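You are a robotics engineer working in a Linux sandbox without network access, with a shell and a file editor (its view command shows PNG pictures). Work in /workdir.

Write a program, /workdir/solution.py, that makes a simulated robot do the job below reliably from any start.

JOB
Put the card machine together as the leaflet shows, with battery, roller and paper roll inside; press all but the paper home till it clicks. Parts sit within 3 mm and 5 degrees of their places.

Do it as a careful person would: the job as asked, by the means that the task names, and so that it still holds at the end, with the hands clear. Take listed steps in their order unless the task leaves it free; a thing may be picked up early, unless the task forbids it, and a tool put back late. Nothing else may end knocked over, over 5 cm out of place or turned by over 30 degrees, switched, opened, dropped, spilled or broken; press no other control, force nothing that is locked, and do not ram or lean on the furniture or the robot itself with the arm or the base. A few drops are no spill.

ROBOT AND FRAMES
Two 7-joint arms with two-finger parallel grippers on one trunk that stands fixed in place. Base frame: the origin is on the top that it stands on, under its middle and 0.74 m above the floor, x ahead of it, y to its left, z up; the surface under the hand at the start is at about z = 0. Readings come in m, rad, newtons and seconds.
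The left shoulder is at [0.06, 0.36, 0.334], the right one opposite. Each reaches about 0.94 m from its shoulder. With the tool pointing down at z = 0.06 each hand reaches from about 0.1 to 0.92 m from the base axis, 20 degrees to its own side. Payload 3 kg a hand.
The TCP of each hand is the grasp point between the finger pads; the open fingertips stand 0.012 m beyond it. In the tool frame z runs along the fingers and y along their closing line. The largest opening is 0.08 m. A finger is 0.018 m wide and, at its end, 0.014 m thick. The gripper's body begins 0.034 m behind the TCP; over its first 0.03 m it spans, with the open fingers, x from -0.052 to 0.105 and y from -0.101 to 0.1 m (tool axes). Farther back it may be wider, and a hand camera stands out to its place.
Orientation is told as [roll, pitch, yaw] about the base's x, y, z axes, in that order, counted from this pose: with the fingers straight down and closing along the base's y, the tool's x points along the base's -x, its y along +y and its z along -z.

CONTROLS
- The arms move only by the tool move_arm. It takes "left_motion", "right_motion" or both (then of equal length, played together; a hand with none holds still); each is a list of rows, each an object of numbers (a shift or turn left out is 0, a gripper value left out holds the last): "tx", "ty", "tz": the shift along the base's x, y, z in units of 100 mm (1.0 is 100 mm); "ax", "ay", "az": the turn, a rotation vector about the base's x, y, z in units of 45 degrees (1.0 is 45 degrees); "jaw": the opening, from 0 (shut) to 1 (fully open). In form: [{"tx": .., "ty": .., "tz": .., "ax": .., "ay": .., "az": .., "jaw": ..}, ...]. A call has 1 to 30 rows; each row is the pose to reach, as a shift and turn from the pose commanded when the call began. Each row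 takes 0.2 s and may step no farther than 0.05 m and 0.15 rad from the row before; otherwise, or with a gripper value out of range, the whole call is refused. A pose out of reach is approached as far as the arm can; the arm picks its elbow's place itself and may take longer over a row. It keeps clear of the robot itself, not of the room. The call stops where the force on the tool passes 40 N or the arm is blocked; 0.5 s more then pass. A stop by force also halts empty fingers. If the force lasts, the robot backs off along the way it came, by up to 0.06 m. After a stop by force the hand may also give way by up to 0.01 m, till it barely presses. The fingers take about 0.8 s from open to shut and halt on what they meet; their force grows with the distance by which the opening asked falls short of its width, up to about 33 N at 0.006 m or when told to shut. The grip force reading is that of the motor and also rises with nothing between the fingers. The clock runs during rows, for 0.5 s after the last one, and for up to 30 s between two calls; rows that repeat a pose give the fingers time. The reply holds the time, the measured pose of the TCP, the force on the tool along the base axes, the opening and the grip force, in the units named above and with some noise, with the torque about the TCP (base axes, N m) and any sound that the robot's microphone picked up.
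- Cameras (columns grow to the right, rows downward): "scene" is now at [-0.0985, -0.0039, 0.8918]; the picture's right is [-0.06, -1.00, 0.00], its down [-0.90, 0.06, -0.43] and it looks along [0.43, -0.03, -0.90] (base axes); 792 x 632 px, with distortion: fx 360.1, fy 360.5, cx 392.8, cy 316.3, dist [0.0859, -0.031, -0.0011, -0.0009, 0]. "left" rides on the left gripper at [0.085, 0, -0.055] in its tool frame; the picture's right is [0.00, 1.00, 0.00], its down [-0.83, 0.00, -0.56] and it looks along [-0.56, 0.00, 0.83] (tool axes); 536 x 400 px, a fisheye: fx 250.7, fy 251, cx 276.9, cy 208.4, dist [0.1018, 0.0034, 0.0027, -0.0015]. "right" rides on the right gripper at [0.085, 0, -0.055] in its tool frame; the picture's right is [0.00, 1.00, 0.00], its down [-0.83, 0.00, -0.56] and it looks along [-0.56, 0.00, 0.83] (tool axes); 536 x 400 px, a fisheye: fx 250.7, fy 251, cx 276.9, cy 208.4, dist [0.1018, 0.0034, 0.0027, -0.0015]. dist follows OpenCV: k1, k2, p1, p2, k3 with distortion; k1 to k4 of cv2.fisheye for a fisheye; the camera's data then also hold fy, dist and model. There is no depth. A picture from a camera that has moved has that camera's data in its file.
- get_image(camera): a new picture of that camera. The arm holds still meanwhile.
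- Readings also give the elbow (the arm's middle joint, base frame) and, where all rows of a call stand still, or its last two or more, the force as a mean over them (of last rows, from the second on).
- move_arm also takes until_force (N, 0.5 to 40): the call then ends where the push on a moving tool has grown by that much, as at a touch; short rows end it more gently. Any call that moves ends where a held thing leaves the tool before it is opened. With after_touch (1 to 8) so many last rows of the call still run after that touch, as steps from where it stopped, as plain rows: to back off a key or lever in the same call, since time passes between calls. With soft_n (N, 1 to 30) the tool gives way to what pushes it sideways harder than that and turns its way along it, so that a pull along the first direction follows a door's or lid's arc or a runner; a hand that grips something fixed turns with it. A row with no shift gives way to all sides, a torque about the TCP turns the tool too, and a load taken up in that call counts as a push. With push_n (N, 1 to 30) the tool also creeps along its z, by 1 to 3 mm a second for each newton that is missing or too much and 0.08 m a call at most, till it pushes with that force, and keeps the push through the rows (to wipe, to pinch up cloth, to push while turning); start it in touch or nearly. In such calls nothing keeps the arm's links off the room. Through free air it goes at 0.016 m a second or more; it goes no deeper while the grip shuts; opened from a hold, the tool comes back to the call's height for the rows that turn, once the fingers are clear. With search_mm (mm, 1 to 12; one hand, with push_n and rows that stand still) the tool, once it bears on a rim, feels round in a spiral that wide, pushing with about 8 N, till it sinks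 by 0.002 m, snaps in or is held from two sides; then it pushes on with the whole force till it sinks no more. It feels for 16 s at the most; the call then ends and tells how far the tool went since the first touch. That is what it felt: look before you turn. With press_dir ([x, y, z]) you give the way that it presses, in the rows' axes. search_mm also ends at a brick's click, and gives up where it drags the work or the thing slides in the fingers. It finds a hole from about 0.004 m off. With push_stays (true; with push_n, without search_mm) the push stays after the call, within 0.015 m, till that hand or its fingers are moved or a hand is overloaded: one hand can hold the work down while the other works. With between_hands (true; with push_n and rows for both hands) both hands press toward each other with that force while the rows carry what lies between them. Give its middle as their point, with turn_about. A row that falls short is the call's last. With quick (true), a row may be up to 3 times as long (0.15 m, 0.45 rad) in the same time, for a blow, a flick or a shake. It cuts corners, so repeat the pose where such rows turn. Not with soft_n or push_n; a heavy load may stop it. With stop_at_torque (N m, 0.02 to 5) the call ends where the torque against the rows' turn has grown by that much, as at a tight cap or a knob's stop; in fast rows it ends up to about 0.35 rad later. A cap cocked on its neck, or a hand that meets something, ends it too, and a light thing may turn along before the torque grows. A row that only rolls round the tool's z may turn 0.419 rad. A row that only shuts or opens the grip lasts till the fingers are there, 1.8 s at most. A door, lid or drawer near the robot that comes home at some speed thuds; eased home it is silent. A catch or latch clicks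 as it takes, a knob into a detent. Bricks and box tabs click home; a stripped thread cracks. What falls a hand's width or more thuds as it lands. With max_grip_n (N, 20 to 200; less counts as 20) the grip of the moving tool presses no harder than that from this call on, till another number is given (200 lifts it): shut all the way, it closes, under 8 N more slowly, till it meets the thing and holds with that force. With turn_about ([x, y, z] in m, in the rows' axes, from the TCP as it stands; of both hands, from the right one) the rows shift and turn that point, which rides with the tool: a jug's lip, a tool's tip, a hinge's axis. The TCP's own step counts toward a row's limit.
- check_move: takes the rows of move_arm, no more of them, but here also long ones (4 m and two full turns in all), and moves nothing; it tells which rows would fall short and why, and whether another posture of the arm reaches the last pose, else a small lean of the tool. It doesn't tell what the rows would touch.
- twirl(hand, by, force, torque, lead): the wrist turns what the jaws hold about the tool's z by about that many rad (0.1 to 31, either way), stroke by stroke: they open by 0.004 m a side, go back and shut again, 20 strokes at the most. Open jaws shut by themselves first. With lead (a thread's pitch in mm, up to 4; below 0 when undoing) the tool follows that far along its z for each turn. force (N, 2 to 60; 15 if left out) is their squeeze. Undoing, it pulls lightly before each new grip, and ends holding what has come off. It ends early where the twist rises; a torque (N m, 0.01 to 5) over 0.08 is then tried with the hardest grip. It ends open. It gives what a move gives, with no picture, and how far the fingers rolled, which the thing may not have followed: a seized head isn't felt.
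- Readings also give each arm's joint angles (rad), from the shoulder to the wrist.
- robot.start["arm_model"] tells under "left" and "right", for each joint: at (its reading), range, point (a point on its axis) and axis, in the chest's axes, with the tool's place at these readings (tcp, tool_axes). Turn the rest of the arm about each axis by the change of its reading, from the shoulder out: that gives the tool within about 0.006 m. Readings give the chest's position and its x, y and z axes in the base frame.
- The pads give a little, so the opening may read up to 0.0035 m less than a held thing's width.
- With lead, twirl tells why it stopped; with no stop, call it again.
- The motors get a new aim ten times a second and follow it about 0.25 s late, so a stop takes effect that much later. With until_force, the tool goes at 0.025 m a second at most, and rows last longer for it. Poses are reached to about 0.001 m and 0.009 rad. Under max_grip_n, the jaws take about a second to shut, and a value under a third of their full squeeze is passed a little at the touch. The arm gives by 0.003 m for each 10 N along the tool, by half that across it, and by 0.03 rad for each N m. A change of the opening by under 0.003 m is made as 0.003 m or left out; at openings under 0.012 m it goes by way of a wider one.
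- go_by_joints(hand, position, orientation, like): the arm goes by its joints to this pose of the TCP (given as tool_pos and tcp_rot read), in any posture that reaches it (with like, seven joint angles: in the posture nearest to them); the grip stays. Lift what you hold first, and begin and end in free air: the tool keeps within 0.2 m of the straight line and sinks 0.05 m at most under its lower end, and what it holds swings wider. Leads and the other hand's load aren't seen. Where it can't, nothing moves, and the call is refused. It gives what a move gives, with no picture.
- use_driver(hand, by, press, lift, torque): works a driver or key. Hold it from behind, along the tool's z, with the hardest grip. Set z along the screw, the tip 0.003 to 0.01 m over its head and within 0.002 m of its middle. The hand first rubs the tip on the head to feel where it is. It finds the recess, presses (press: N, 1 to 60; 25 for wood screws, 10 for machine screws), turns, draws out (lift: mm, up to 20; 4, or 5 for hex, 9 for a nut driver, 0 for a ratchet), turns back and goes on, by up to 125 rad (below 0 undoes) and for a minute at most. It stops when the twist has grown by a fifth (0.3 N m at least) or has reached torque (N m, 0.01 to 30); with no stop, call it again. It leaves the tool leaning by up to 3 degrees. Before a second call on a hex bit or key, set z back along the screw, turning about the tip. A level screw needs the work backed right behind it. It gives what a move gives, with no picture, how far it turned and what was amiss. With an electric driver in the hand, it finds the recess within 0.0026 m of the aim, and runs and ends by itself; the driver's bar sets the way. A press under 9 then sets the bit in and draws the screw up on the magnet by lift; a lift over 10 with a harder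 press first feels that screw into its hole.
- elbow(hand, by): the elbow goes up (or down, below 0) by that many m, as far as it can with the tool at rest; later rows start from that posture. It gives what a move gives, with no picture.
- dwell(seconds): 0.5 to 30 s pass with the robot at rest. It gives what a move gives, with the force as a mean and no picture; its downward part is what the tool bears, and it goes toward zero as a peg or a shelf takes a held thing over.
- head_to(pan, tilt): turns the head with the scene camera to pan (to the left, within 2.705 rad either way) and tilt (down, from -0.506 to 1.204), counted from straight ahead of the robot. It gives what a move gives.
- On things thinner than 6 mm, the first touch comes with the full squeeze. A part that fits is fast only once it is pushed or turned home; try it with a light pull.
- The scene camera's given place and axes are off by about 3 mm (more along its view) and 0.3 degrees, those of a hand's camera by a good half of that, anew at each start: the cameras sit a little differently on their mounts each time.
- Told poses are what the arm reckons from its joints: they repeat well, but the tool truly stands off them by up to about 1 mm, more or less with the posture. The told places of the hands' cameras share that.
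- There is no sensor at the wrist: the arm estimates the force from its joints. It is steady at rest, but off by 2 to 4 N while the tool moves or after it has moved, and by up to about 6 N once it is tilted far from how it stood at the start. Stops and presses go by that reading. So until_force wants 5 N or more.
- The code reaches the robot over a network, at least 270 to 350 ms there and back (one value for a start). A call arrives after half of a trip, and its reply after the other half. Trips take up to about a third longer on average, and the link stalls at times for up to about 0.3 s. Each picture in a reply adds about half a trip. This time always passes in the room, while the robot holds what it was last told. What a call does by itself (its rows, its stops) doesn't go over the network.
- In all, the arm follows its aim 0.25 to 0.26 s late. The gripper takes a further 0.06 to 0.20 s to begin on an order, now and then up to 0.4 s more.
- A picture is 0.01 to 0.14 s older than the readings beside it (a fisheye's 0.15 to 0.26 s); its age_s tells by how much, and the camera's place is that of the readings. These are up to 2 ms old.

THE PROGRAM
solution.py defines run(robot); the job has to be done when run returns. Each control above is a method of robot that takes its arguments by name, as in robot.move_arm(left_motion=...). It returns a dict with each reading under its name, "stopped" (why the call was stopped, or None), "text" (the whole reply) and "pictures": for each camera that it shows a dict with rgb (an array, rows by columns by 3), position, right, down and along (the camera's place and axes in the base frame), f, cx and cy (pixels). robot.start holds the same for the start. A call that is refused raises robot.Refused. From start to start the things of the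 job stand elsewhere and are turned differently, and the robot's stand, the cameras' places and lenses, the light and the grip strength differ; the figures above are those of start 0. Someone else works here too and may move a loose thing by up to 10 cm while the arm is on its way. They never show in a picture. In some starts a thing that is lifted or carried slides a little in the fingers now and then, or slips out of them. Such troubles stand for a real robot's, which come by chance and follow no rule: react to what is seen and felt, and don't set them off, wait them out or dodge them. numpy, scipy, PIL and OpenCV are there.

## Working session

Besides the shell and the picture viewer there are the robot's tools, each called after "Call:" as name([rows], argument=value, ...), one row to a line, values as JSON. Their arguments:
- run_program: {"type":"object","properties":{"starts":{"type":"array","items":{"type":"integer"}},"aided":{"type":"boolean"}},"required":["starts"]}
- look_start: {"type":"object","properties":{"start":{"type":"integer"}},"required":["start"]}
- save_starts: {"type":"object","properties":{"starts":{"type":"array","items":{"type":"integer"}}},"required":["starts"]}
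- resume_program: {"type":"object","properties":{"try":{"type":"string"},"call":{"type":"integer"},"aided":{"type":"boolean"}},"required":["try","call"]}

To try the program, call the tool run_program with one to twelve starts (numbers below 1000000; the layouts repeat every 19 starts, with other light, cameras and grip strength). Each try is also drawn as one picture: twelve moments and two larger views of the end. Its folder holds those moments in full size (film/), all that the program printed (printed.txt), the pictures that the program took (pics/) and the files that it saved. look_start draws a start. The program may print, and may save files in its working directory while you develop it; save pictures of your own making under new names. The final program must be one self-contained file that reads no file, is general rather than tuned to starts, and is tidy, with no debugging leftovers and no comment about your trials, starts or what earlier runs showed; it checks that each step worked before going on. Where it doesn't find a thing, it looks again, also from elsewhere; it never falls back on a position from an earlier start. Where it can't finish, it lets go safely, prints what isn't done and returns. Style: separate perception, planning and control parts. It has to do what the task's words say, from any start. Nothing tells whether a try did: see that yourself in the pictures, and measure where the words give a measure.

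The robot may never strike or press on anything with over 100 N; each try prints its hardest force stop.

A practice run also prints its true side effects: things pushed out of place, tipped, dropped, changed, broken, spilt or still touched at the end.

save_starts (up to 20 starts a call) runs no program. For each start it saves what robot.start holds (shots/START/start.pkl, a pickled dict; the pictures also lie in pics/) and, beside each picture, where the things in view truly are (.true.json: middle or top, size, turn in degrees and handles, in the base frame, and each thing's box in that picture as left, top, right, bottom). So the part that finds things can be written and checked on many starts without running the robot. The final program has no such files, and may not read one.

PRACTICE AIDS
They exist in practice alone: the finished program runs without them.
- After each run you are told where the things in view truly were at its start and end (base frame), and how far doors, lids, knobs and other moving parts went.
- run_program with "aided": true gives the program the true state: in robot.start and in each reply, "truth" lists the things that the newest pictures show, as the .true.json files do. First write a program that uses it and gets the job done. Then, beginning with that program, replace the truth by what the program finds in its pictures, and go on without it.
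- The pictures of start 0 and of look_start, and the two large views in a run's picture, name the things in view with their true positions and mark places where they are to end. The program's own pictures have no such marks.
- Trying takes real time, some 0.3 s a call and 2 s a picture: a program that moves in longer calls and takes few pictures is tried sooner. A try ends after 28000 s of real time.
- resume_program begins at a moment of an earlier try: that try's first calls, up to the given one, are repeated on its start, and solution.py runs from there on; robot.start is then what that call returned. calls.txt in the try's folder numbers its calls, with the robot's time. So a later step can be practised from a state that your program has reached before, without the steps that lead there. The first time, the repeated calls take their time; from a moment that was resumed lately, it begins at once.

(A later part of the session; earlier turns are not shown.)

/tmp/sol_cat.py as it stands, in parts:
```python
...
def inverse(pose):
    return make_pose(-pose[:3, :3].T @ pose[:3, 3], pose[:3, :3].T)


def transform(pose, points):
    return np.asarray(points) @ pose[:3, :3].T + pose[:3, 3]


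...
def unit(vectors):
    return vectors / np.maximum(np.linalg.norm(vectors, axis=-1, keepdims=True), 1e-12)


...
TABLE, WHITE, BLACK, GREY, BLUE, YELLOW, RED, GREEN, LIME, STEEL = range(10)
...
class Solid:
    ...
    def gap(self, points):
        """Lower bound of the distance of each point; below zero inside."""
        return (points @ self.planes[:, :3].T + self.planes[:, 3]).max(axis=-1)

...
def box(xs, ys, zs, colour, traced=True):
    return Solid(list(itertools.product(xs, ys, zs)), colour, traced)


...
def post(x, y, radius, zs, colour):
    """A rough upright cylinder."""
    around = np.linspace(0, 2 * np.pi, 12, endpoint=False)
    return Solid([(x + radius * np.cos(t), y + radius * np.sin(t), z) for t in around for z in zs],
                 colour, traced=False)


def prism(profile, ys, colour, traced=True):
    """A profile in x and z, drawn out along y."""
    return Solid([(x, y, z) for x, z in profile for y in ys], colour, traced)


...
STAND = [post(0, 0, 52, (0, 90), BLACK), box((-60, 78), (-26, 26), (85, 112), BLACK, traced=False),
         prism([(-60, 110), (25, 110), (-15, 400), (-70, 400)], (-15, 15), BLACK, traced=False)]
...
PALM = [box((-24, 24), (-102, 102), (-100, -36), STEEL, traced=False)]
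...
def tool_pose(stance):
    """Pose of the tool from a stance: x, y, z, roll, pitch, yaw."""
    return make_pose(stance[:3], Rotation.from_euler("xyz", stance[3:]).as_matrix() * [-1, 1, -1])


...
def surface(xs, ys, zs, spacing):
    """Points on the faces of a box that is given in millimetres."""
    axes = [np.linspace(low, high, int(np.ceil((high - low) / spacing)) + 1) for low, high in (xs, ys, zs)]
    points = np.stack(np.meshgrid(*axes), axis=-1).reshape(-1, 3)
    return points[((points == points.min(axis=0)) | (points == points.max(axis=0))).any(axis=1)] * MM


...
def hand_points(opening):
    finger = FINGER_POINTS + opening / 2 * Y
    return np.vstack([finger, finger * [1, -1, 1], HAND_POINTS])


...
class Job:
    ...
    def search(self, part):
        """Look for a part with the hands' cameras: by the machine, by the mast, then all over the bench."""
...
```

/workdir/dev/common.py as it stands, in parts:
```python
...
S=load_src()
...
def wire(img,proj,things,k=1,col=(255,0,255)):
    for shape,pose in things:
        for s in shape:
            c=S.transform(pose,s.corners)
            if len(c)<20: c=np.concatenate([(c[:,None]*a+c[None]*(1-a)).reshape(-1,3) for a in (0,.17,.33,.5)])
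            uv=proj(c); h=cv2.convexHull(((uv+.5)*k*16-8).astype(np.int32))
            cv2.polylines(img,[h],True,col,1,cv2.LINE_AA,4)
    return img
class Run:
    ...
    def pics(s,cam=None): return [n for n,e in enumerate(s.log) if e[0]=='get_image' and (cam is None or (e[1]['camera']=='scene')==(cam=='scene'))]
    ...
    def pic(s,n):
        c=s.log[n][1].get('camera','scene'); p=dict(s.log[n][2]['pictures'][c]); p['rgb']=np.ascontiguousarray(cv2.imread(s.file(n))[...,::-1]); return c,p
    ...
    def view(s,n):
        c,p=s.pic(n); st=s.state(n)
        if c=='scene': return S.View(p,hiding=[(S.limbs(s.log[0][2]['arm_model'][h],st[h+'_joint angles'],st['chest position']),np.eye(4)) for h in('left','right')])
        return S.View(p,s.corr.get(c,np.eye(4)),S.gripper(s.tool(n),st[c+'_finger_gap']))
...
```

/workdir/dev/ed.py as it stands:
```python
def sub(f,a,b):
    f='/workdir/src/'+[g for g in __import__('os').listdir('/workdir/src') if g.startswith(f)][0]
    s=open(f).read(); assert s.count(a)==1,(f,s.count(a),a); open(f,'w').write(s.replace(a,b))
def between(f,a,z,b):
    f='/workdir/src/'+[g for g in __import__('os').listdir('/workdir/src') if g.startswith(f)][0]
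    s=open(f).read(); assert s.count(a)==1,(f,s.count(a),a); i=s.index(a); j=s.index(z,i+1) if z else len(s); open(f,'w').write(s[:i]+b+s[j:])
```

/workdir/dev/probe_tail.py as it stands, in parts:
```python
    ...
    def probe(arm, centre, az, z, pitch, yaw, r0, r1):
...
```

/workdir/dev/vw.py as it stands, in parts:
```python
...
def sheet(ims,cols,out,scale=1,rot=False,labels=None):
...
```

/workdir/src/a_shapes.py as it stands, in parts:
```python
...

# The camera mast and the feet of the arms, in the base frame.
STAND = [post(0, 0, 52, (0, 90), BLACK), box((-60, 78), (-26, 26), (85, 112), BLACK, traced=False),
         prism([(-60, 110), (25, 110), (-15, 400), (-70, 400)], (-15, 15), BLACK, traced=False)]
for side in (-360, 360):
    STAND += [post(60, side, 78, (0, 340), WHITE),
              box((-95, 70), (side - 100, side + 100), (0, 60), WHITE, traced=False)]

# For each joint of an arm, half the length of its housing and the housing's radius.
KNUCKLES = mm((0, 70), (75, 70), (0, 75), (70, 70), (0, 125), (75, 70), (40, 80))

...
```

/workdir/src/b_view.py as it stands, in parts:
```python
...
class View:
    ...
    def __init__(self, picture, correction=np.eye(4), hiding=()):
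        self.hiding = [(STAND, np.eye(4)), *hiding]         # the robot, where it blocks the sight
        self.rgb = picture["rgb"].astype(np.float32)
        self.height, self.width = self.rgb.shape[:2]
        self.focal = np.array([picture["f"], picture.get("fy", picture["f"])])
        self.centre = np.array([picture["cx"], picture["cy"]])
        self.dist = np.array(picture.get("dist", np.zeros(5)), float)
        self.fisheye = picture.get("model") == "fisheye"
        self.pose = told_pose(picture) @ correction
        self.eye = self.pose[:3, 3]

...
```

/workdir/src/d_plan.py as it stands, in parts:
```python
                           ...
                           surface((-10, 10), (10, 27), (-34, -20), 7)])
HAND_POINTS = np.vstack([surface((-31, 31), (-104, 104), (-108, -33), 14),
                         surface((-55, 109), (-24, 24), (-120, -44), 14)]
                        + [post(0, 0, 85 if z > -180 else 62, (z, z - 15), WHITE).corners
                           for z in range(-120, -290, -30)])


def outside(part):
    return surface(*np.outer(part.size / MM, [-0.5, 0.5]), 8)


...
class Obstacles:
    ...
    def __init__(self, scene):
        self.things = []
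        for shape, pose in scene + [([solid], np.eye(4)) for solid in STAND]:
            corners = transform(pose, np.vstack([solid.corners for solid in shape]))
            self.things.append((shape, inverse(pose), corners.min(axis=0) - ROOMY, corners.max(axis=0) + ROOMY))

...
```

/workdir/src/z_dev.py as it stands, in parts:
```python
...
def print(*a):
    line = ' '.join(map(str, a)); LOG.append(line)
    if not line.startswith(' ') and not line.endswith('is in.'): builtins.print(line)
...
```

Call:
run_program(starts=[11,8,5,4], aided=true)

```text
start 11: the program ran to its end; ended at 371 s after 814 calls; force stops 0; side effects: none; picture: runs/010_start11/film.png
truly, at the start (base frame, m): thermal paper roll middle [0.183, -0.256, 0.015], turned -14.0 degrees; card machine battery middle [0.087, -0.019, 0.006], turned 149.0 degrees; card machine keypad middle [0.089, 0.214, 0.011], turned -63.0 degrees; card machine screen middle [0.367, 0.134, 0.01], turned -20.0 degrees; printer roller middle [0.109, 0.023, 0.004], turned -173.0 degrees; printer cover middle [0.373, -0.289, 0.02], turned 48.0 degrees; privacy shield middle [0.416, -0.143, 0.022], turned 19.0 degrees; leaflet middle [0.581, 0.057, 0.133], turned -90.0 degrees
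truly, at the end (base frame, m): thermal paper roll middle [0.183, -0.256, 0.015], turned -14.0 degrees; card machine battery middle [0.087, -0.019, 0.006], turned 149.0 degrees; card machine keypad middle [0.089, 0.214, 0.011], turned -63.0 degrees; card machine screen middle [0.367, 0.134, 0.01], turned -20.0 degrees; printer roller middle [0.109, 0.023, 0.004], turned -173.0 degrees; printer cover middle [0.373, -0.289, 0.02], turned 48.0 degrees; privacy shield middle [0.416, -0.143, 0.022], turned 19.0 degrees
cpu 16 calls 40

start 8: the program ran to its end; ended at 294 s after 763 calls; force stops 0; side effects: none; picture: runs/010_start8/film.png
truly, at the start (base frame, m): thermal paper roll middle [0.089, -0.051, 0.015], turned -28.0 degrees; card machine battery middle [0.422, 0.122, 0.006], turned -17.0 degrees; card machine keypad middle [0.272, 0.286, 0.011], turned 134.0 degrees; card machine screen middle [0.397, 0.249, 0.01], turned -36.0 degrees; printer roller middle [0.355, 0.031, 0.004], turned -1.0 degrees; printer cover middle [0.409, -0.211, 0.02], turned -160.0 degrees; privacy shield middle [0.379, -0.11, 0.022], turned -158.0 degrees; leaflet middle [0.594, 0.056, 0.133], turned -82.0 degrees; card machine body middle [0.271, 0.1, 0.017], turned -90.0 degrees
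truly, at the end (base frame, m): thermal paper roll middle [0.089, -0.051, 0.015], turned -28.0 degrees; card machine battery middle [0.422, 0.122, 0.006], turned -17.0 degrees; card machine keypad middle [0.272, 0.286, 0.011], turned 134.0 degrees; card machine screen middle [0.397, 0.249, 0.01], turned -36.0 degrees; printer roller middle [0.355, 0.031, 0.004], turned -1.0 degrees; printer cover middle [0.409, -0.211, 0.02], turned -160.0 degrees; privacy shield middle [0.379, -0.11, 0.022], turned -158.0 degrees
cpu 15 calls 16

start 5: the program ran to its end; ended at 304 s after 816 calls; force stops 0; side effects: none; picture: runs/010_start5/film.png
truly, at the start (base frame, m): thermal paper roll middle [0.418, -0.045, 0.015], turned -146.0 degrees; card machine battery middle [0.1, 0.103, 0.006], turned -45.0 degrees; card machine keypad middle [0.185, 0.259, 0.011], turned -46.0 degrees; card machine screen middle [0.306, 0.281, 0.01], turned 135.0 degrees; printer roller middle [0.444, 0.117, 0.004], turned -15.0 degrees; printer cover middle [0.312, -0.252, 0.02], turned 159.0 degrees; privacy shield middle [0.138, -0.082, 0.022], turned 73.0 degrees; leaflet middle [0.614, -0.026, 0.133], turned -92.0 degrees
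truly, at the end (base frame, m): thermal paper roll middle [0.418, -0.045, 0.015], turned -146.0 degrees; card machine battery middle [0.1, 0.103, 0.006], turned -45.0 degrees; card machine keypad middle [0.185, 0.259, 0.011], turned -46.0 degrees; card machine screen middle [0.306, 0.281, 0.01], turned 135.0 degrees; printer roller middle [0.444, 0.117, 0.004], turned -15.0 degrees; printer cover middle [0.312, -0.252, 0.02], turned 159.0 degrees; privacy shield middle [0.138, -0.082, 0.022], turned 73.0 degrees
cpu 16 calls 16

start 4: the program ran to its end; ended at 293 s after 818 calls; force stops 0; side effects: none; picture: runs/010_start4/film.png
truly, at the start (base frame, m): thermal paper roll middle [0.213, -0.272, 0.015], turned 24.0 degrees; card machine battery middle [0.387, 0.294, 0.006], turned 143.0 degrees; card machine keypad middle [0.09, 0.208, 0.011], turned 25.0 degrees; card machine screen middle [0.244, 0.183, 0.01], turned 179.0 degrees; printer roller middle [0.138, 0.082, 0.004], turned 62.0 degrees; printer cover middle [0.477, 0.087, 0.02], turned -29.0 degrees; privacy shield middle [0.472, -0.064, 0.022], turned -64.0 degrees; leaflet middle [0.657, 0.093, 0.133], turned -87.0 degrees; card machine body middle [0.321, 0.05, 0.017], turned -90.0 degrees
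truly, at the end (base frame, m): thermal paper roll middle [0.213, -0.272, 0.015], turned 24.0 degrees; card machine battery middle [0.387, 0.294, 0.006], turned 143.0 degrees; card machine keypad middle [0.09, 0.208, 0.011], turned 25.0 degrees; card machine screen middle [0.244, 0.183, 0.01], turned 179.0 degrees; printer roller middle [0.138, 0.082, 0.004], turned 62.0 degrees; printer cover middle [0.477, 0.087, 0.02], turned -29.0 degrees; privacy shield middle [0.472, -0.064, 0.022], turned -64.0 degrees
cpu 17 calls 20
```

```bash
cd /workdir/dev && grep -v check ../runs/010_start11/dev.txt | cut -c1-200 | head; python - <<'E'
from common import *
R=Run('010_start11'); P=R.pics('hand'); print(P)
ims=[wire(cv2.resize(R.pic(n)[1]['rgb'],None,fx=1,fy=1),R.view(n).project,[(S.STAND[:3],np.eye(4))]) [::-1,::-1] for n in P]
vw.sheet(ims[:6],3,'../v/a.png',scale=1,labels=P)
E
```

```text
  #0 found cov:0.58@360,-281,137 key:0.41@80,219,28 scr:0.60@357,139,73 pri:0.81@404,-136,109 pap:0.83@172,-248,76 rol:0.41@100,26,105
cpu 16 calls 40
[8, 11, 14, 17, 26, 29, 32, 35]
```

View /workdir/v/a.png

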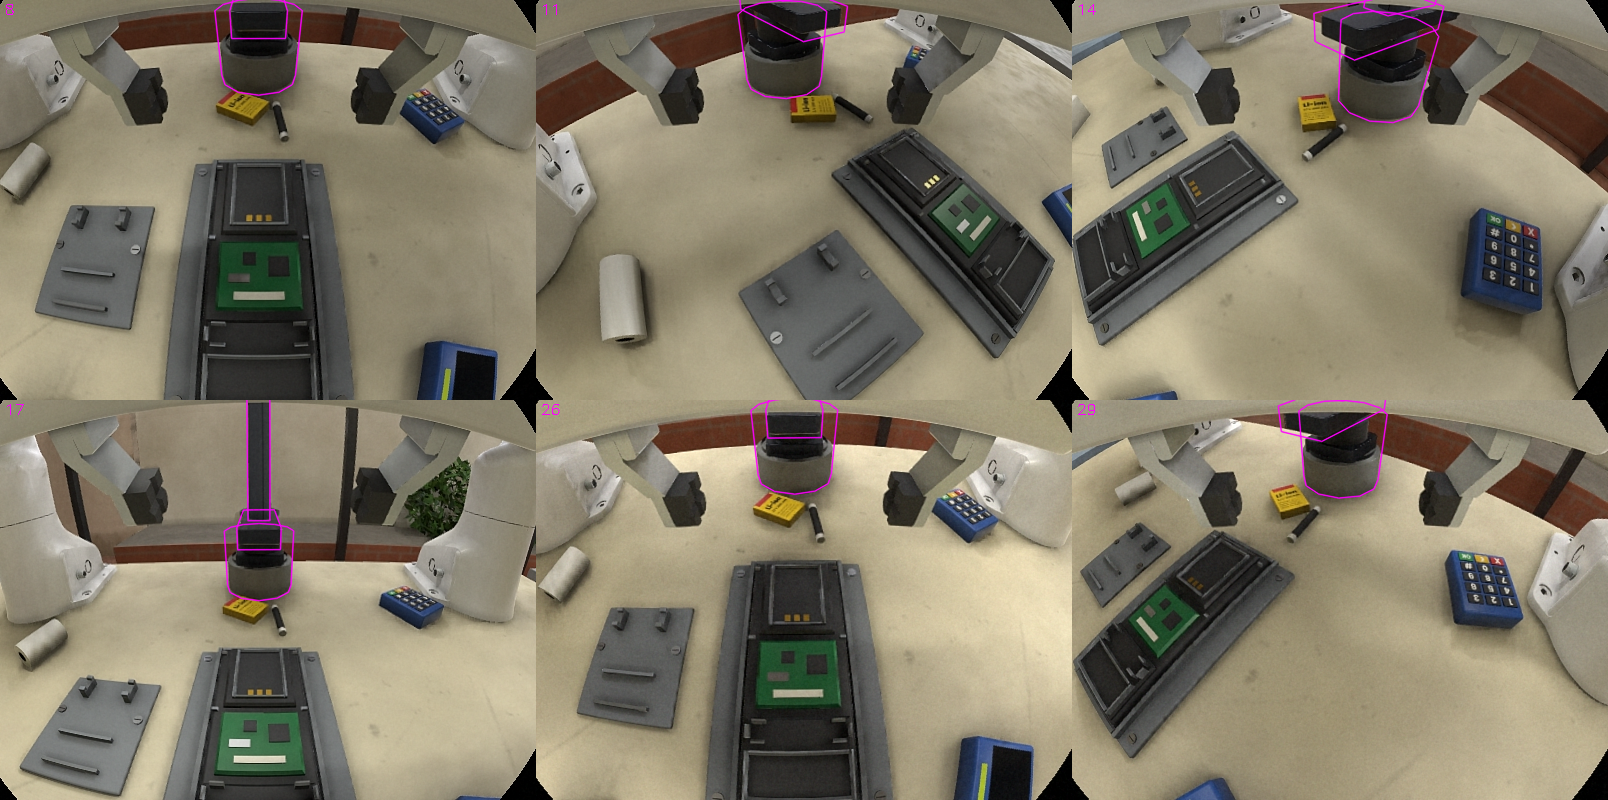

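```bash
cd /workdir/dev && cat > t_probe.py <<'E'
from common import *
import re,collections
def load(r):
    out=[]; C=collections.Counter()
    for side,lead,steps,text,q in pickle.load(open(f'/workdir/runs/{r}/probe.pkl','rb')):
        m=re.search(r'\(row (\d+): ([^;]*); short by ([\d.]+) m and ([\d.]+) rad',text)
        if not m: C[text[:30]]+=1; continue
        k=int(m[1])-1; C[m[2][:40]+(' early' if k<=lead else '')]+=1
        if k>lead and 'meet' in m[2]:
            d=S.unit(steps[k-1]-steps[k]); step=np.linalg.norm(steps[k-1]-steps[k])
            out.append((side,steps[k]+d*min(float(m[3]),step),m[2],float(m[3]),float(m[4]),q))
    print(r,dict(C)); return out
def gaps(st,solids,P):
    pts=S.transform(S.tool_pose(st),P); G=np.array([s.gap(pts) for s in solids]); i,j=np.unravel_index(G.argmin(),G.shape); return G[i,j],i,P[j]
if __name__=='__main__':
    D=load('010_start11')+load('010_start8'); load('010_start5'); load('010_start4')
    print(np.percentile([d[3] for d in D],[0,10,50,90,100])*1e3,np.percentile([d[4] for d in D],[0,10,50,90,100]))
    P=S.hand_points(.08); G=collections.defaultdict(list)
    for d in D:
        g,i,p=gaps(d[1],S.STAND,P); p=p*1e3
        k='finger' if p[2]>-33 else 'wrist' if p[2]<-119 and np.hypot(*p[:2])<86 else 'cam' if p[0]>32 else 'back' if p[0]<-32 else 'palm end' if abs(p[1])>85 else 'palm'
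        G[k,i].append(g*1e3)
    for k in sorted(G): print(k,len(G[k]),np.percentile(G[k],[0,10,50,90,100]).round())
E
python t_probe.py
```

```text
010_start11 {"the arm would meet the robot's body": 525, "the arm would meet the robot's body early": 112, 'every row is in reach': 38, 'the arm would meet the other arm early': 90, 'joint 1, 7 at its end (1 is at the shoul': 2, 'joint 1 at its end (1 is at the shoulder': 1, 'the arm would meet the other arm': 4, 'joint 6 at its end (1 is at the shoulder': 1, 'joint 2, 7 at its end (1 is at the shoul': 1}
010_start8 {"the arm would meet the robot's body": 522, 'the arm would meet the other arm early': 77, 'every row is in reach': 44, "the arm would meet the robot's body early": 98, 'joint 5 at its end (1 is at the shoulder': 1, 'joint 7 at its end (1 is at the shoulder early': 1, 'joint 1 at its end (1 is at the shoulder': 1, 'joint 2, 7 at its end (1 is at the shoul': 1, 'the arm would meet the other arm': 1, 'joint 1, 7 at its end (1 is at the shoul': 1}
010_start5 {'the arm would meet the other arm': 209, "the arm would meet the robot's body": 567, 'the arm would meet the other arm early': 3, 'the arm is stretched early': 17, "the arm would meet the robot's body early": 3, 'the arm is stretched': 1}
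010_start4 {'the arm would meet the other arm': 265, "the arm would meet the robot's body": 507, 'the arm is stretched early': 17, 'the arm would meet the other arm early': 8, "the arm would meet the robot's body early": 1}
[ 3.  4.  7. 10. 11.] [0. 0. 0. 0. 0.]
('back', np.int64(0)) 86 [-28. -25. -17. -11.  -8.]
('back', np.int64(1)) 44 [-13. -13. -12.  -8.  -8.]
('back', np.int64(2)) 20 [-15. -15. -12.  -9.  -8.]
('cam', np.int64(0)) 76 [-29. -29. -20. -13.  -9.]
('cam', np.int64(1)) 55 [-13. -12. -12.  -9.   1.]
('cam', np.int64(2)) 63 [-15. -15. -13. -10.  -8.]
('finger', np.int64(0)) 6 [-11. -11.  -6.   5.  13.]
('finger', np.int64(1)) 52 [-13. -13. -13. -10.  -4.]
('palm', np.int64(0)) 44 [-20. -19. -17. -12.  -9.]
('palm', np.int64(1)) 108 [-13. -13. -11.  -9.   0.]
('palm', np.int64(2)) 30 [-15. -15. -13. -10.   2.]
('palm end', np.int64(0)) 167 [-33. -29. -20. -14. -10.]
('palm end', np.int64(1)) 68 [-13. -13. -12.   4.  25.]
('palm end', np.int64(2)) 72 [-15. -15. -13. -10.  -8.]
('palm end', np.int64(4)) 1 [25. 25. 25. 25. 25.]
('palm end', np.int64(5)) 1 [7. 7. 7. 7. 7.]
('palm end', np.int64(6)) 1 [10. 10. 10. 10. 10.]
('wrist', np.int64(0)) 17 [-30. -28. -16. -14. -10.]
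('wrist', np.int64(1)) 8 [-13. -13. -11. -11. -11.]
('wrist', np.int64(2)) 127 [-15. -15. -14.  -9.  11.]
('wrist', np.int64(3)) 1 [33. 33. 33. 33. 33.]
('wrist', np.int64(5)) 5 [-14.   4.  30.  41.  46.]
```

```bash
cd /workdir/dev && sed -i 's/min(float(m\[3\]),step)/float(m[3])/' t_probe.py && cat > t_carve.py <<'E'
from t_probe import *
D=load('010_start11')+load('010_start8')
f=S.FINGER_POINTS+.04*S.Y
F=np.vstack([f,f*[1,-1,1]]); PALM=S.surface((-20,20),(-100,100),(-95,-38),4)
CAM=S.surface((60,103),(-18,18),(-75,-48),4)
ims=[];lab=[]
for name,P in (('fing',F),('palm',PALM),('cam',CAM)):
  pts=np.vstack([S.transform(S.tool_pose(d[1]),P) for d in D if 'body' in d[2]])
  for z0,z1 in ((0,45),(45,65),(65,85),(85,112),(112,150),(150,220)):
    im=np.full((260,260,3),255,np.uint8); q=pts[(pts[:,2]>z0/1e3)&(pts[:,2]<z1/1e3)]*1e3
    u=(130-q[:,1]).astype(int); v=(160-q[:,0]).astype(int); ok=(u>=0)&(u<260)&(v>=0)&(v<260); im[v[ok],u[ok]]=120
    cv2.circle(im,(130,160),50,(255,0,0),1); cv2.rectangle(im,(104,160-78),(156,220),(0,0,255),1)
    ims.append(im); lab.append(f'{name} {z0}-{z1}')
vw.sheet(ims,6,'../v/a.png',labels=lab)
E
python t_carve.py >/dev/null
```

```text
(no output)
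```

View /workdir/v/a.png

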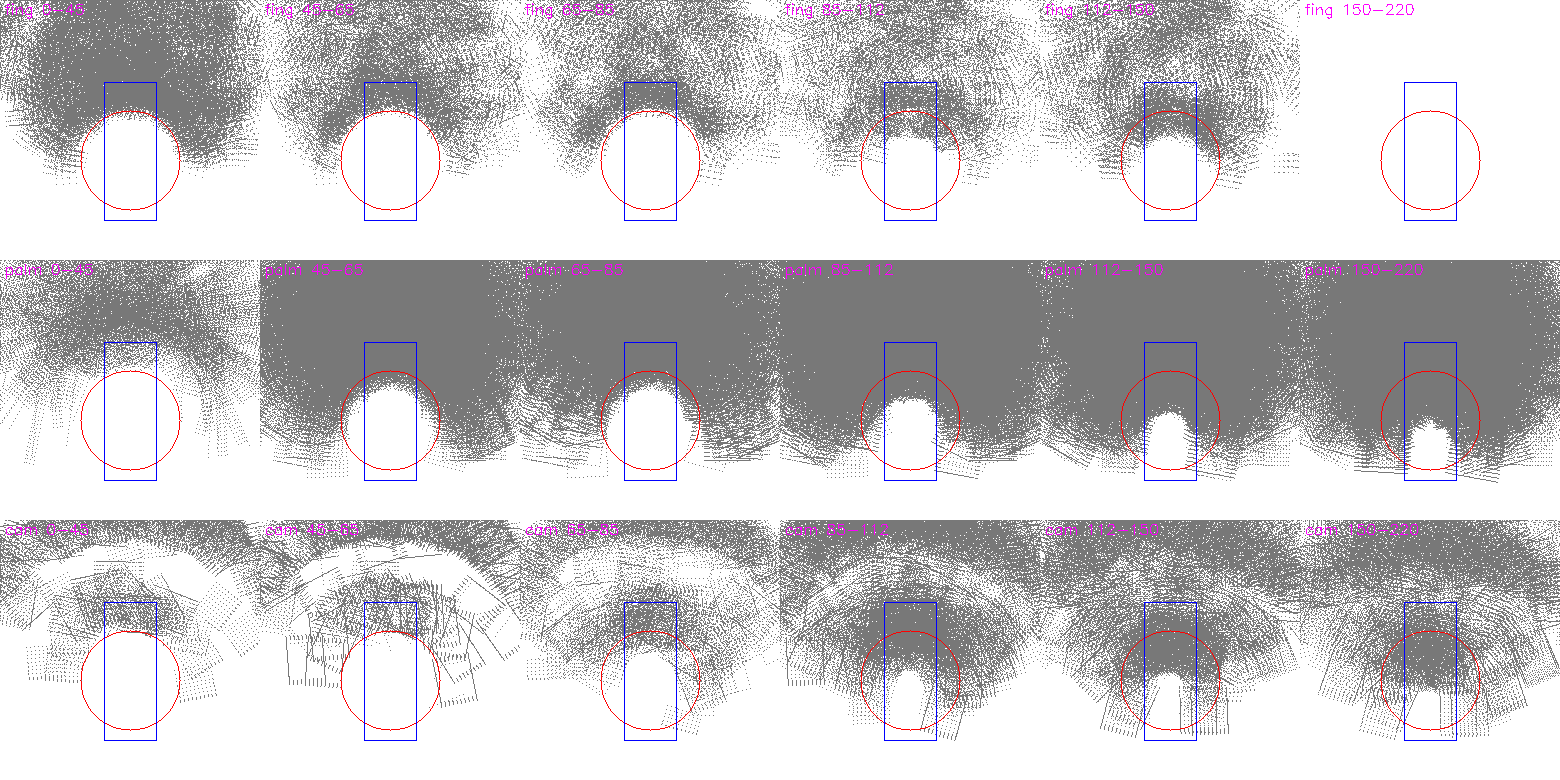

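```bash
cd /workdir/dev && cat > t_carve2.py <<'E'
from t_probe import *
D=[d for d in load('010_start11')+load('010_start8') if 'body' in d[2]]
a=np.linspace(-np.pi,np.pi,90)
M=np.array([(r*np.cos(t),r*np.sin(t),z) for t in a for z in np.arange(0,.08,.003) for r in [.046 if z<.04 else .035]]+[(.008-(z-.12)*.15-.02+.02*np.cos(t),.014*np.sin(t),z) for t in a[::3] for z in np.arange(.12,.4,.003)])
pts=np.vstack([S.transform(S.inverse(S.tool_pose(d[1])),M) for d in D])*1e3
ims=[];lab=[]
for z0,z1 in ((-38,-30),(-46,-40),(-60,-50),(-80,-70),(-100,-90),(-120,-110),(-140,-130),(-170,-150),(-210,-180),(-260,-220)):
    im=np.full((300,300,3),255,np.uint8); q=pts[(pts[:,2]>z0)&(pts[:,2]<z1)]
    u=(150+q[:,1]).astype(int); v=(150-q[:,0]).astype(int); ok=(u>=0)&(u<300)&(v>=0)&(v<300); im[v[ok],u[ok]]=150
    for g in range(10,300,20):
        for h in range(10,300,20): im[g-1:g+1,h-1:h+1]=(255,0,0) if 150 in (g,h) else (0,0,255)
    ims.append(im); lab.append(f'{z0} {z1}')
# feet
for r in ('010_start5',):
  E=load(r); f=S.FINGER_POINTS+.04*S.Y; P=np.vstack([f,f*[1,-1,1],S.surface((-18,18),(-98,98),(-95,-40),4)]+[S.post(0,0,42,(z,z-4),0).corners for z in range(-105,-260,-8)])
  E=[d for d in E+[d for d in load('010_start4') if 0]]
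  pts=np.vstack([S.transform(S.tool_pose(d[1]),P)*[1,1 if d[0]=='right' else -1,1] for d in E])*1e3-[60,360,0]
  for z0,z1 in ((0,20),(20,50),(50,90),(90,140),(140,200)):
    im=np.full((300,300,3),255,np.uint8); q=pts[(pts[:,2]>z0)&(pts[:,2]<z1)]
    u=(150-q[:,1]).astype(int); v=(150-q[:,0]).astype(int); ok=(u>=0)&(u<300)&(v>=0)&(v<300); im[v[ok],u[ok]]=150
    for g in range(10,300,20):
        for h in range(10,300,20): im[g-1:g+1,h-1:h+1]=(255,0,0) if 150 in (g,h) else (0,0,255)
    ims.append(im); lab.append(f'foot {z0} {z1}')
vw.sheet(ims,5,'../v/a.png',labels=lab)
E
python t_carve2.py >/dev/null
```

```text
(no output)
```

View /workdir/v/a.png

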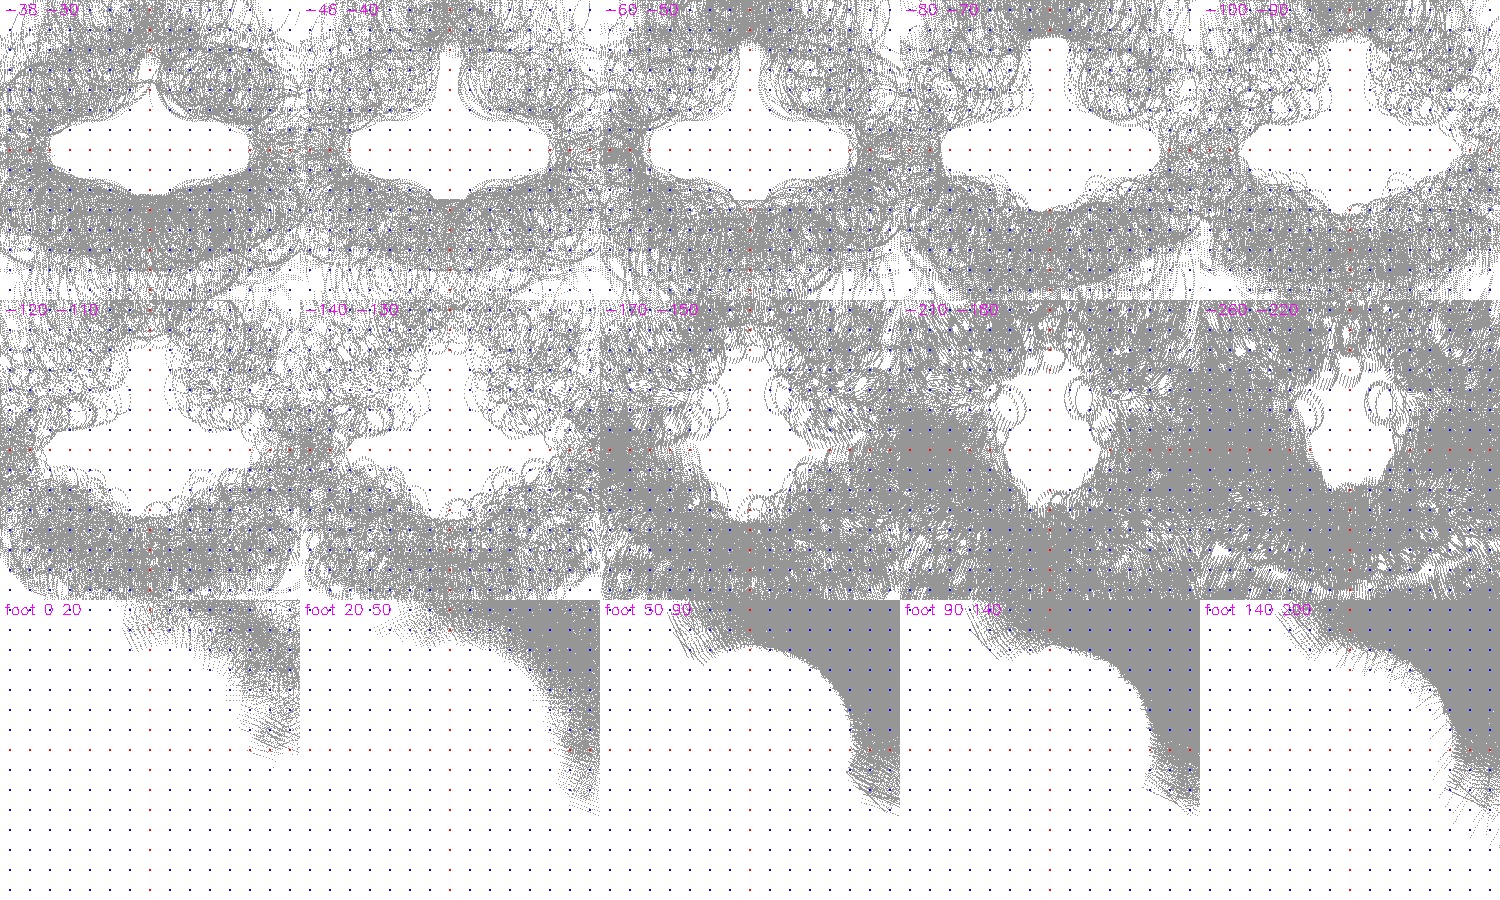

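```bash
cd /workdir/dev && cat t_plan.py; python - <<'E'
from ed import *
between('a','# The camera mast and the feet of the arms','# For each joint of an arm','''# The camera mast and the feet of the arms, in the base frame.
MAST = [post(0, 0, 51, (0, 46), BLACK), post(0, 0, 41, (46, 85), BLACK),
        box((-60, 76), (-25, 25), (85, 112), BLACK, traced=False),
        prism([(-60, 110), (25, 110), (-15, 400), (-70, 400)], (-15, 15), BLACK, traced=False)]
FEET = [solid for y in (-360, 360) for solid in (
    post(60, y, 78, (0, 340), WHITE), box((-95, 70), (y - 100, y + 100), (0, 60), WHITE, traced=False))]
FEET_ROOM = [post(60, y, 104, (0, 340), WHITE) for y in (-360, 360)]      # which the robot keeps its hands out of

''')
sub('b','[(STAND, np.eye(4)), *hiding]         # the','[(MAST + FEET, np.eye(4)), *hiding]       # the')
sub('d','for solid in STAND]','for solid in MAST + FEET_ROOM]')
between('d','HAND_POINTS = np','def outside','''HAND_POINTS = np.vstack([
    surface((-20, 20), (-102, 102), (-108, -34), 10), surface((-30, 30), (-60, 60), (-108, -34), 10),     # palm
    surface((-52, 107), (-17, 17), (-60, -40), 10), surface((-56, 113), (-21, 21), (-165, -60), 10),      # camera
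    *(post(0, 0, 52, (z, z - 15), WHITE).corners for z in range(-110, -290, -30))])                       # wrist


''')
E
cat > t_agree.py <<'E'
from t_probe import *
P=S.hand_points(.08)
for r in ('010_start5','010_start4'):
    D=load(r)
    for kind in ('body','other'):
      for z in (.017,.09):
        g=np.array([gaps(d[1],S.FEET_ROOM,P)[0] for d in D if kind in d[2] and abs(d[1][2]-z)<.01])*1e3; print(kind,z,len(g),np.percentile(g,[0,10,50,75,90,100]).round())
E
python t_agree.py | cut -c1-100
```

```text
from common import *
from sol import *
import time
np.set_printoptions(suppress=True,linewidth=200,precision=3)
for s in (map(int,sys.argv[1:]) if sys.argv[1:] else range(19)):
    st,T=start(s); TT={t['name']:tpose(t) for t in T}
    v=View(st['pictures']['scene'],hiding=[(limbs(st['arm_model'][h],st[h+'_joint angles'],st['chest position']),np.eye(4)) for h in('left','right')])
    w=World(); find_leaflet(v,w); find_fixtures(v,w)
    w.machine=make_pose([.271 if w.machine[0,3]<.296 else .321,round(w.machine[1,3]*20)/20,0]); w.rest=shifted(w.machine,[-.003,-.135,0])
    w.loose={NAMES[k]:p for k,p in TT.items() if k in NAMES}
    R={h:Reach(st['arm_model'][h]) for h in('left','right')}; out=f'{s}'; t0=time.time()
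    for part in PARTS:
        ob=Obstacles(w.scene(part)); G=grasps(part,w.loose[part],ob)
        O=sorted([(g.cost+2*R[h].strain(x),h,x,g) for g in G for h in R for x in R[h].windings(g.stance)],key=lambda o:o[0])
        if not O: out+=f'\n   {part.name} NONE'
        else:
            c,h,x,g=O[0]; rt=R[h].route(R[h].parked,backed_off(x,HOVER),Obstacles(w.scene()),hand_points(.08))
            if c>1.0 or rt is None: out+=f'\n   {part.name} {h} c{c:.1f} {x} open{g.opening:.3f} w{g.hold.width:.3f} ready{g.hold.ready()} room{ob.clearance(hand_points(g.opening),[x])*1000:.1f} strain{R[h].strain(x):.2f} route{rt and len(rt)}'
        w.seat(part)
    print(out,f'{time.time()-t0:.0f}s',flush=True)
010_start5 {'the arm would meet the other arm': 209, "the arm would meet the robot's body": 567, 'th
body 0.017 367 [-54. -13.  -3.  -0.   2.  15.]
body 0.09 200 [-31.  -8.  -1.   1.   2.  75.]
other 0.017 29 [-44. -23.  -3.   0.   7.  16.]
other 0.09 180 [-62. -22.   7.  18.  29.  74.]
010_start4 {'the arm would meet the other arm': 265, "the arm would meet the robot's body": 507, 'th
body 0.017 348 [-49. -28.  -4.  -1.   2.  89.]
body 0.09 159 [-35. -10.  -2.  -0.   2.   5.]
other 0.017 68 [-44. -14.  -2.   5.   9.  14.]
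other 0.09 197 [-48. -36.  11.  26.  34.  75.]
```

```bash
cd /workdir/dev && python - <<'E'
from common import *
R=Run('008_start5')
for n in list(range(106,108))+list(range(124,140)):
    e=R.log[n]
    if e[0]=='move_arm': r=e[2]; print(n,len(list(e[1].values())[0]),r['right_tool_pos'],r['right_tcp_rot'],r['right_joint angles'],r['left_joint angles'][:4],r['right_finger_gap'])
    else: print(n,e[0],e[2]['text'][:150] if e[0]=='check_move' else '')
print([ (n,e[2]['right_joint angles']) for n,e in enumerate(R.log) if e[0]=='move_arm' and e[2]['right_tool_pos'][1]<-.66 and 'right_motion' in e[1]])
E
```

```text
106 22 [0.4997, -0.0948, 0.187] [-0.003, -0.168, 1.192] [0.433, 0.079, 0.099, 2.433, 0.192, 0.503, -0.822] [-0.956, -0.503, 0.04, 2.499] 0.0795
107 14 [0.1931, 0.2049, 0.0906] [-0.004, -0.258, 2.344] [0.846, 0.501, 0.452, 2.197, 0.049, 0.367, -1.152] [-0.956, -0.503, 0.04, 2.499] 0.0795
124 check_move right hand would fall short: row 6, 7, 8 (row 6: the arm would meet the robot's body; short by 0.021 m and 0.052 rad; no clear posture reaches the las
125 check_move right hand would fall short: row 6, 7, 8 (row 6: the arm would meet the robot's body; short by 0.018 m and 0.052 rad; no clear posture reaches the las
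126 check_move right hand would fall short: row 2, 3 (row 2: the arm would meet the robot's body; short by 0.004 m and 0.279 rad; no clear posture reaches the last p
127 check_move every row is in reach
128 5 [0.183, 0.2187, 0.0932] [0.002, -0.024, 2.335] [1.112, 0.503, 0.244, 2.068, -0.175, 0.578, -0.864] [-0.956, -0.503, 0.04, 2.499] 0.0795
129 21 [0.1805, 0.22, 0.0184] [-0.002, 0.0, 2.335] [1.19, 0.672, 0.164, 2.014, -0.225, 0.471, -0.815] [-0.956, -0.503, 0.04, 2.499] 0.0795
130 1 [0.1806, 0.22, 0.0184] [-0.002, 0.0, 2.335] [1.189, 0.672, 0.164, 2.014, -0.225, 0.471, -0.817] [-0.956, -0.503, 0.04, 2.499] 0.0713
131 4 [0.1805, 0.2203, 0.0546] [0.0, 0.0, 2.335] [1.168, 0.59, 0.19, 2.039, -0.209, 0.531, -0.829] [-0.956, -0.503, 0.04, 2.499] 0.0713
132 3 [0.1806, 0.2204, 0.0546] [-0.002, 0.0, 2.335] [1.168, 0.59, 0.19, 2.039, -0.209, 0.531, -0.827] [-0.956, -0.503, 0.04, 2.499] 0.0713
133 4 [0.1806, 0.2204, 0.0546] [-0.002, 0.0, 2.335] [1.168, 0.59, 0.19, 2.039, -0.209, 0.531, -0.827] [-0.956, -0.503, 0.04, 2.499] 0.0713
134 4 [0.1806, 0.2204, 0.0546] [-0.002, 0.0, 2.335] [1.168, 0.59, 0.19, 2.039, -0.209, 0.531, -0.827] [-0.956, -0.503, 0.04, 2.499] 0.0713
135 4 [0.1806, 0.2204, 0.0546] [-0.002, 0.0, 2.335] [1.168, 0.59, 0.19, 2.039, -0.209, 0.531, -0.827] [-0.956, -0.503, 0.04, 2.499] 0.0713
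136 get_image 
137 check_move right hand would fall short: row 1, 7, 8, 9 (row 1: the arm would meet the other arm; short by 0.038 m and 0.0 rad; no clear posture reaches the last 
138 check_move right hand would fall short: row 1, 7, 8, 9 (row 1: the arm would meet the other arm; short by 0.038 m and 0.0 rad; no clear posture reaches the last 
139 check_move right hand would fall short: row 1, 7, 8, 9 (row 1: the arm would meet the other arm; short by 0.038 m and 0.0 rad; no clear posture reaches the last 
[(4, [-0.298, -0.59, -0.539, 2.489, -0.312, 1.194, 0.262]), (25, [-1.014, -0.503, 0.093, 2.498, 0.045, 1.147, -0.051]), (55, [-0.972, -0.504, 0.052, 2.501, 0.03, 1.143, -0.035]), (82, [-0.452, -0.552, -0.41, 2.494, -0.223, 1.171, 0.183]), (192, [-0.333, -0.579, -0.51, 2.489, -0.29, 1.189, 0.239]), (249, [-2.674, 1.192, 2.145, 2.416, -0.899, 1.634, 0.775]), (306, [-2.684, 1.183, 2.145, 2.416, -0.888, 1.62, 0.771]), (363, [-2.679, 1.187, 2.147, 2.416, -0.892, 1.627, 0.766]), (420, [-2.669, 1.196, 2.145, 2.412, -0.902, 1.635, 0.775]), (477, [-2.674, 1.194, 2.147, 2.416, -0.901, 1.634, 0.778])]
```

```bash
cd /workdir/dev && cat > t_carve3.py <<'E'
from t_probe import *
ims=[];lab=[]
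E=load('010_start5')+load('010_start4')
P=np.vstack([S.surface((-18,18),(-98,98),(-95,-40),6),S.surface((60,103),(-15,15),(-100,-48),6)]+[S.post(0,0,45,(z,z-4),0).corners@S.Rotation.from_rotvec([0,0,z]).as_matrix() for z in range(-105,-265,-4)])
L=[]
for d in E:
    o=1 if d[0]=='right' else -1; q1=d[5][0 if o==1 else 1][0]
    p=S.transform(S.tool_pose(d[1]),P)-[.06,.36*o,0]; L.append(p@S.Rotation.from_rotvec([0,0,q1]).as_matrix().T*1e3)
print({(d[0],round(d[5][0 if d[0]=='right' else 1][0],1)) for d in E})
pts=np.vstack(L)
for z0 in (120,160,200,230,260,290,320,345):
    im=np.full((400,400,3),255,np.uint8); q=pts[(pts[:,2]>z0)&(pts[:,2]<z0+20)]
    u=(200-q[:,1]).astype(int); v=(200-q[:,0]).astype(int); ok=(u>=0)&(u<400)&(v>=0)&(v<400); im[v[ok],u[ok]]=150
    for g in range(20,400,20):
        for h in range(20,400,20): im[g-1:g+1,h-1:h+1]=(255,0,0) if 200 in (g,h) else (0,0,255)
    ims.append(im); lab.append(f'{z0}')
vw.sheet(ims,4,'../v/a.png',labels=lab,scale=.8)
E
python t_carve3.py | tail -1
```

```text
{('left', -1.1), ('right', -1.1), ('right', -0.6), ('left', -0.3)}
```

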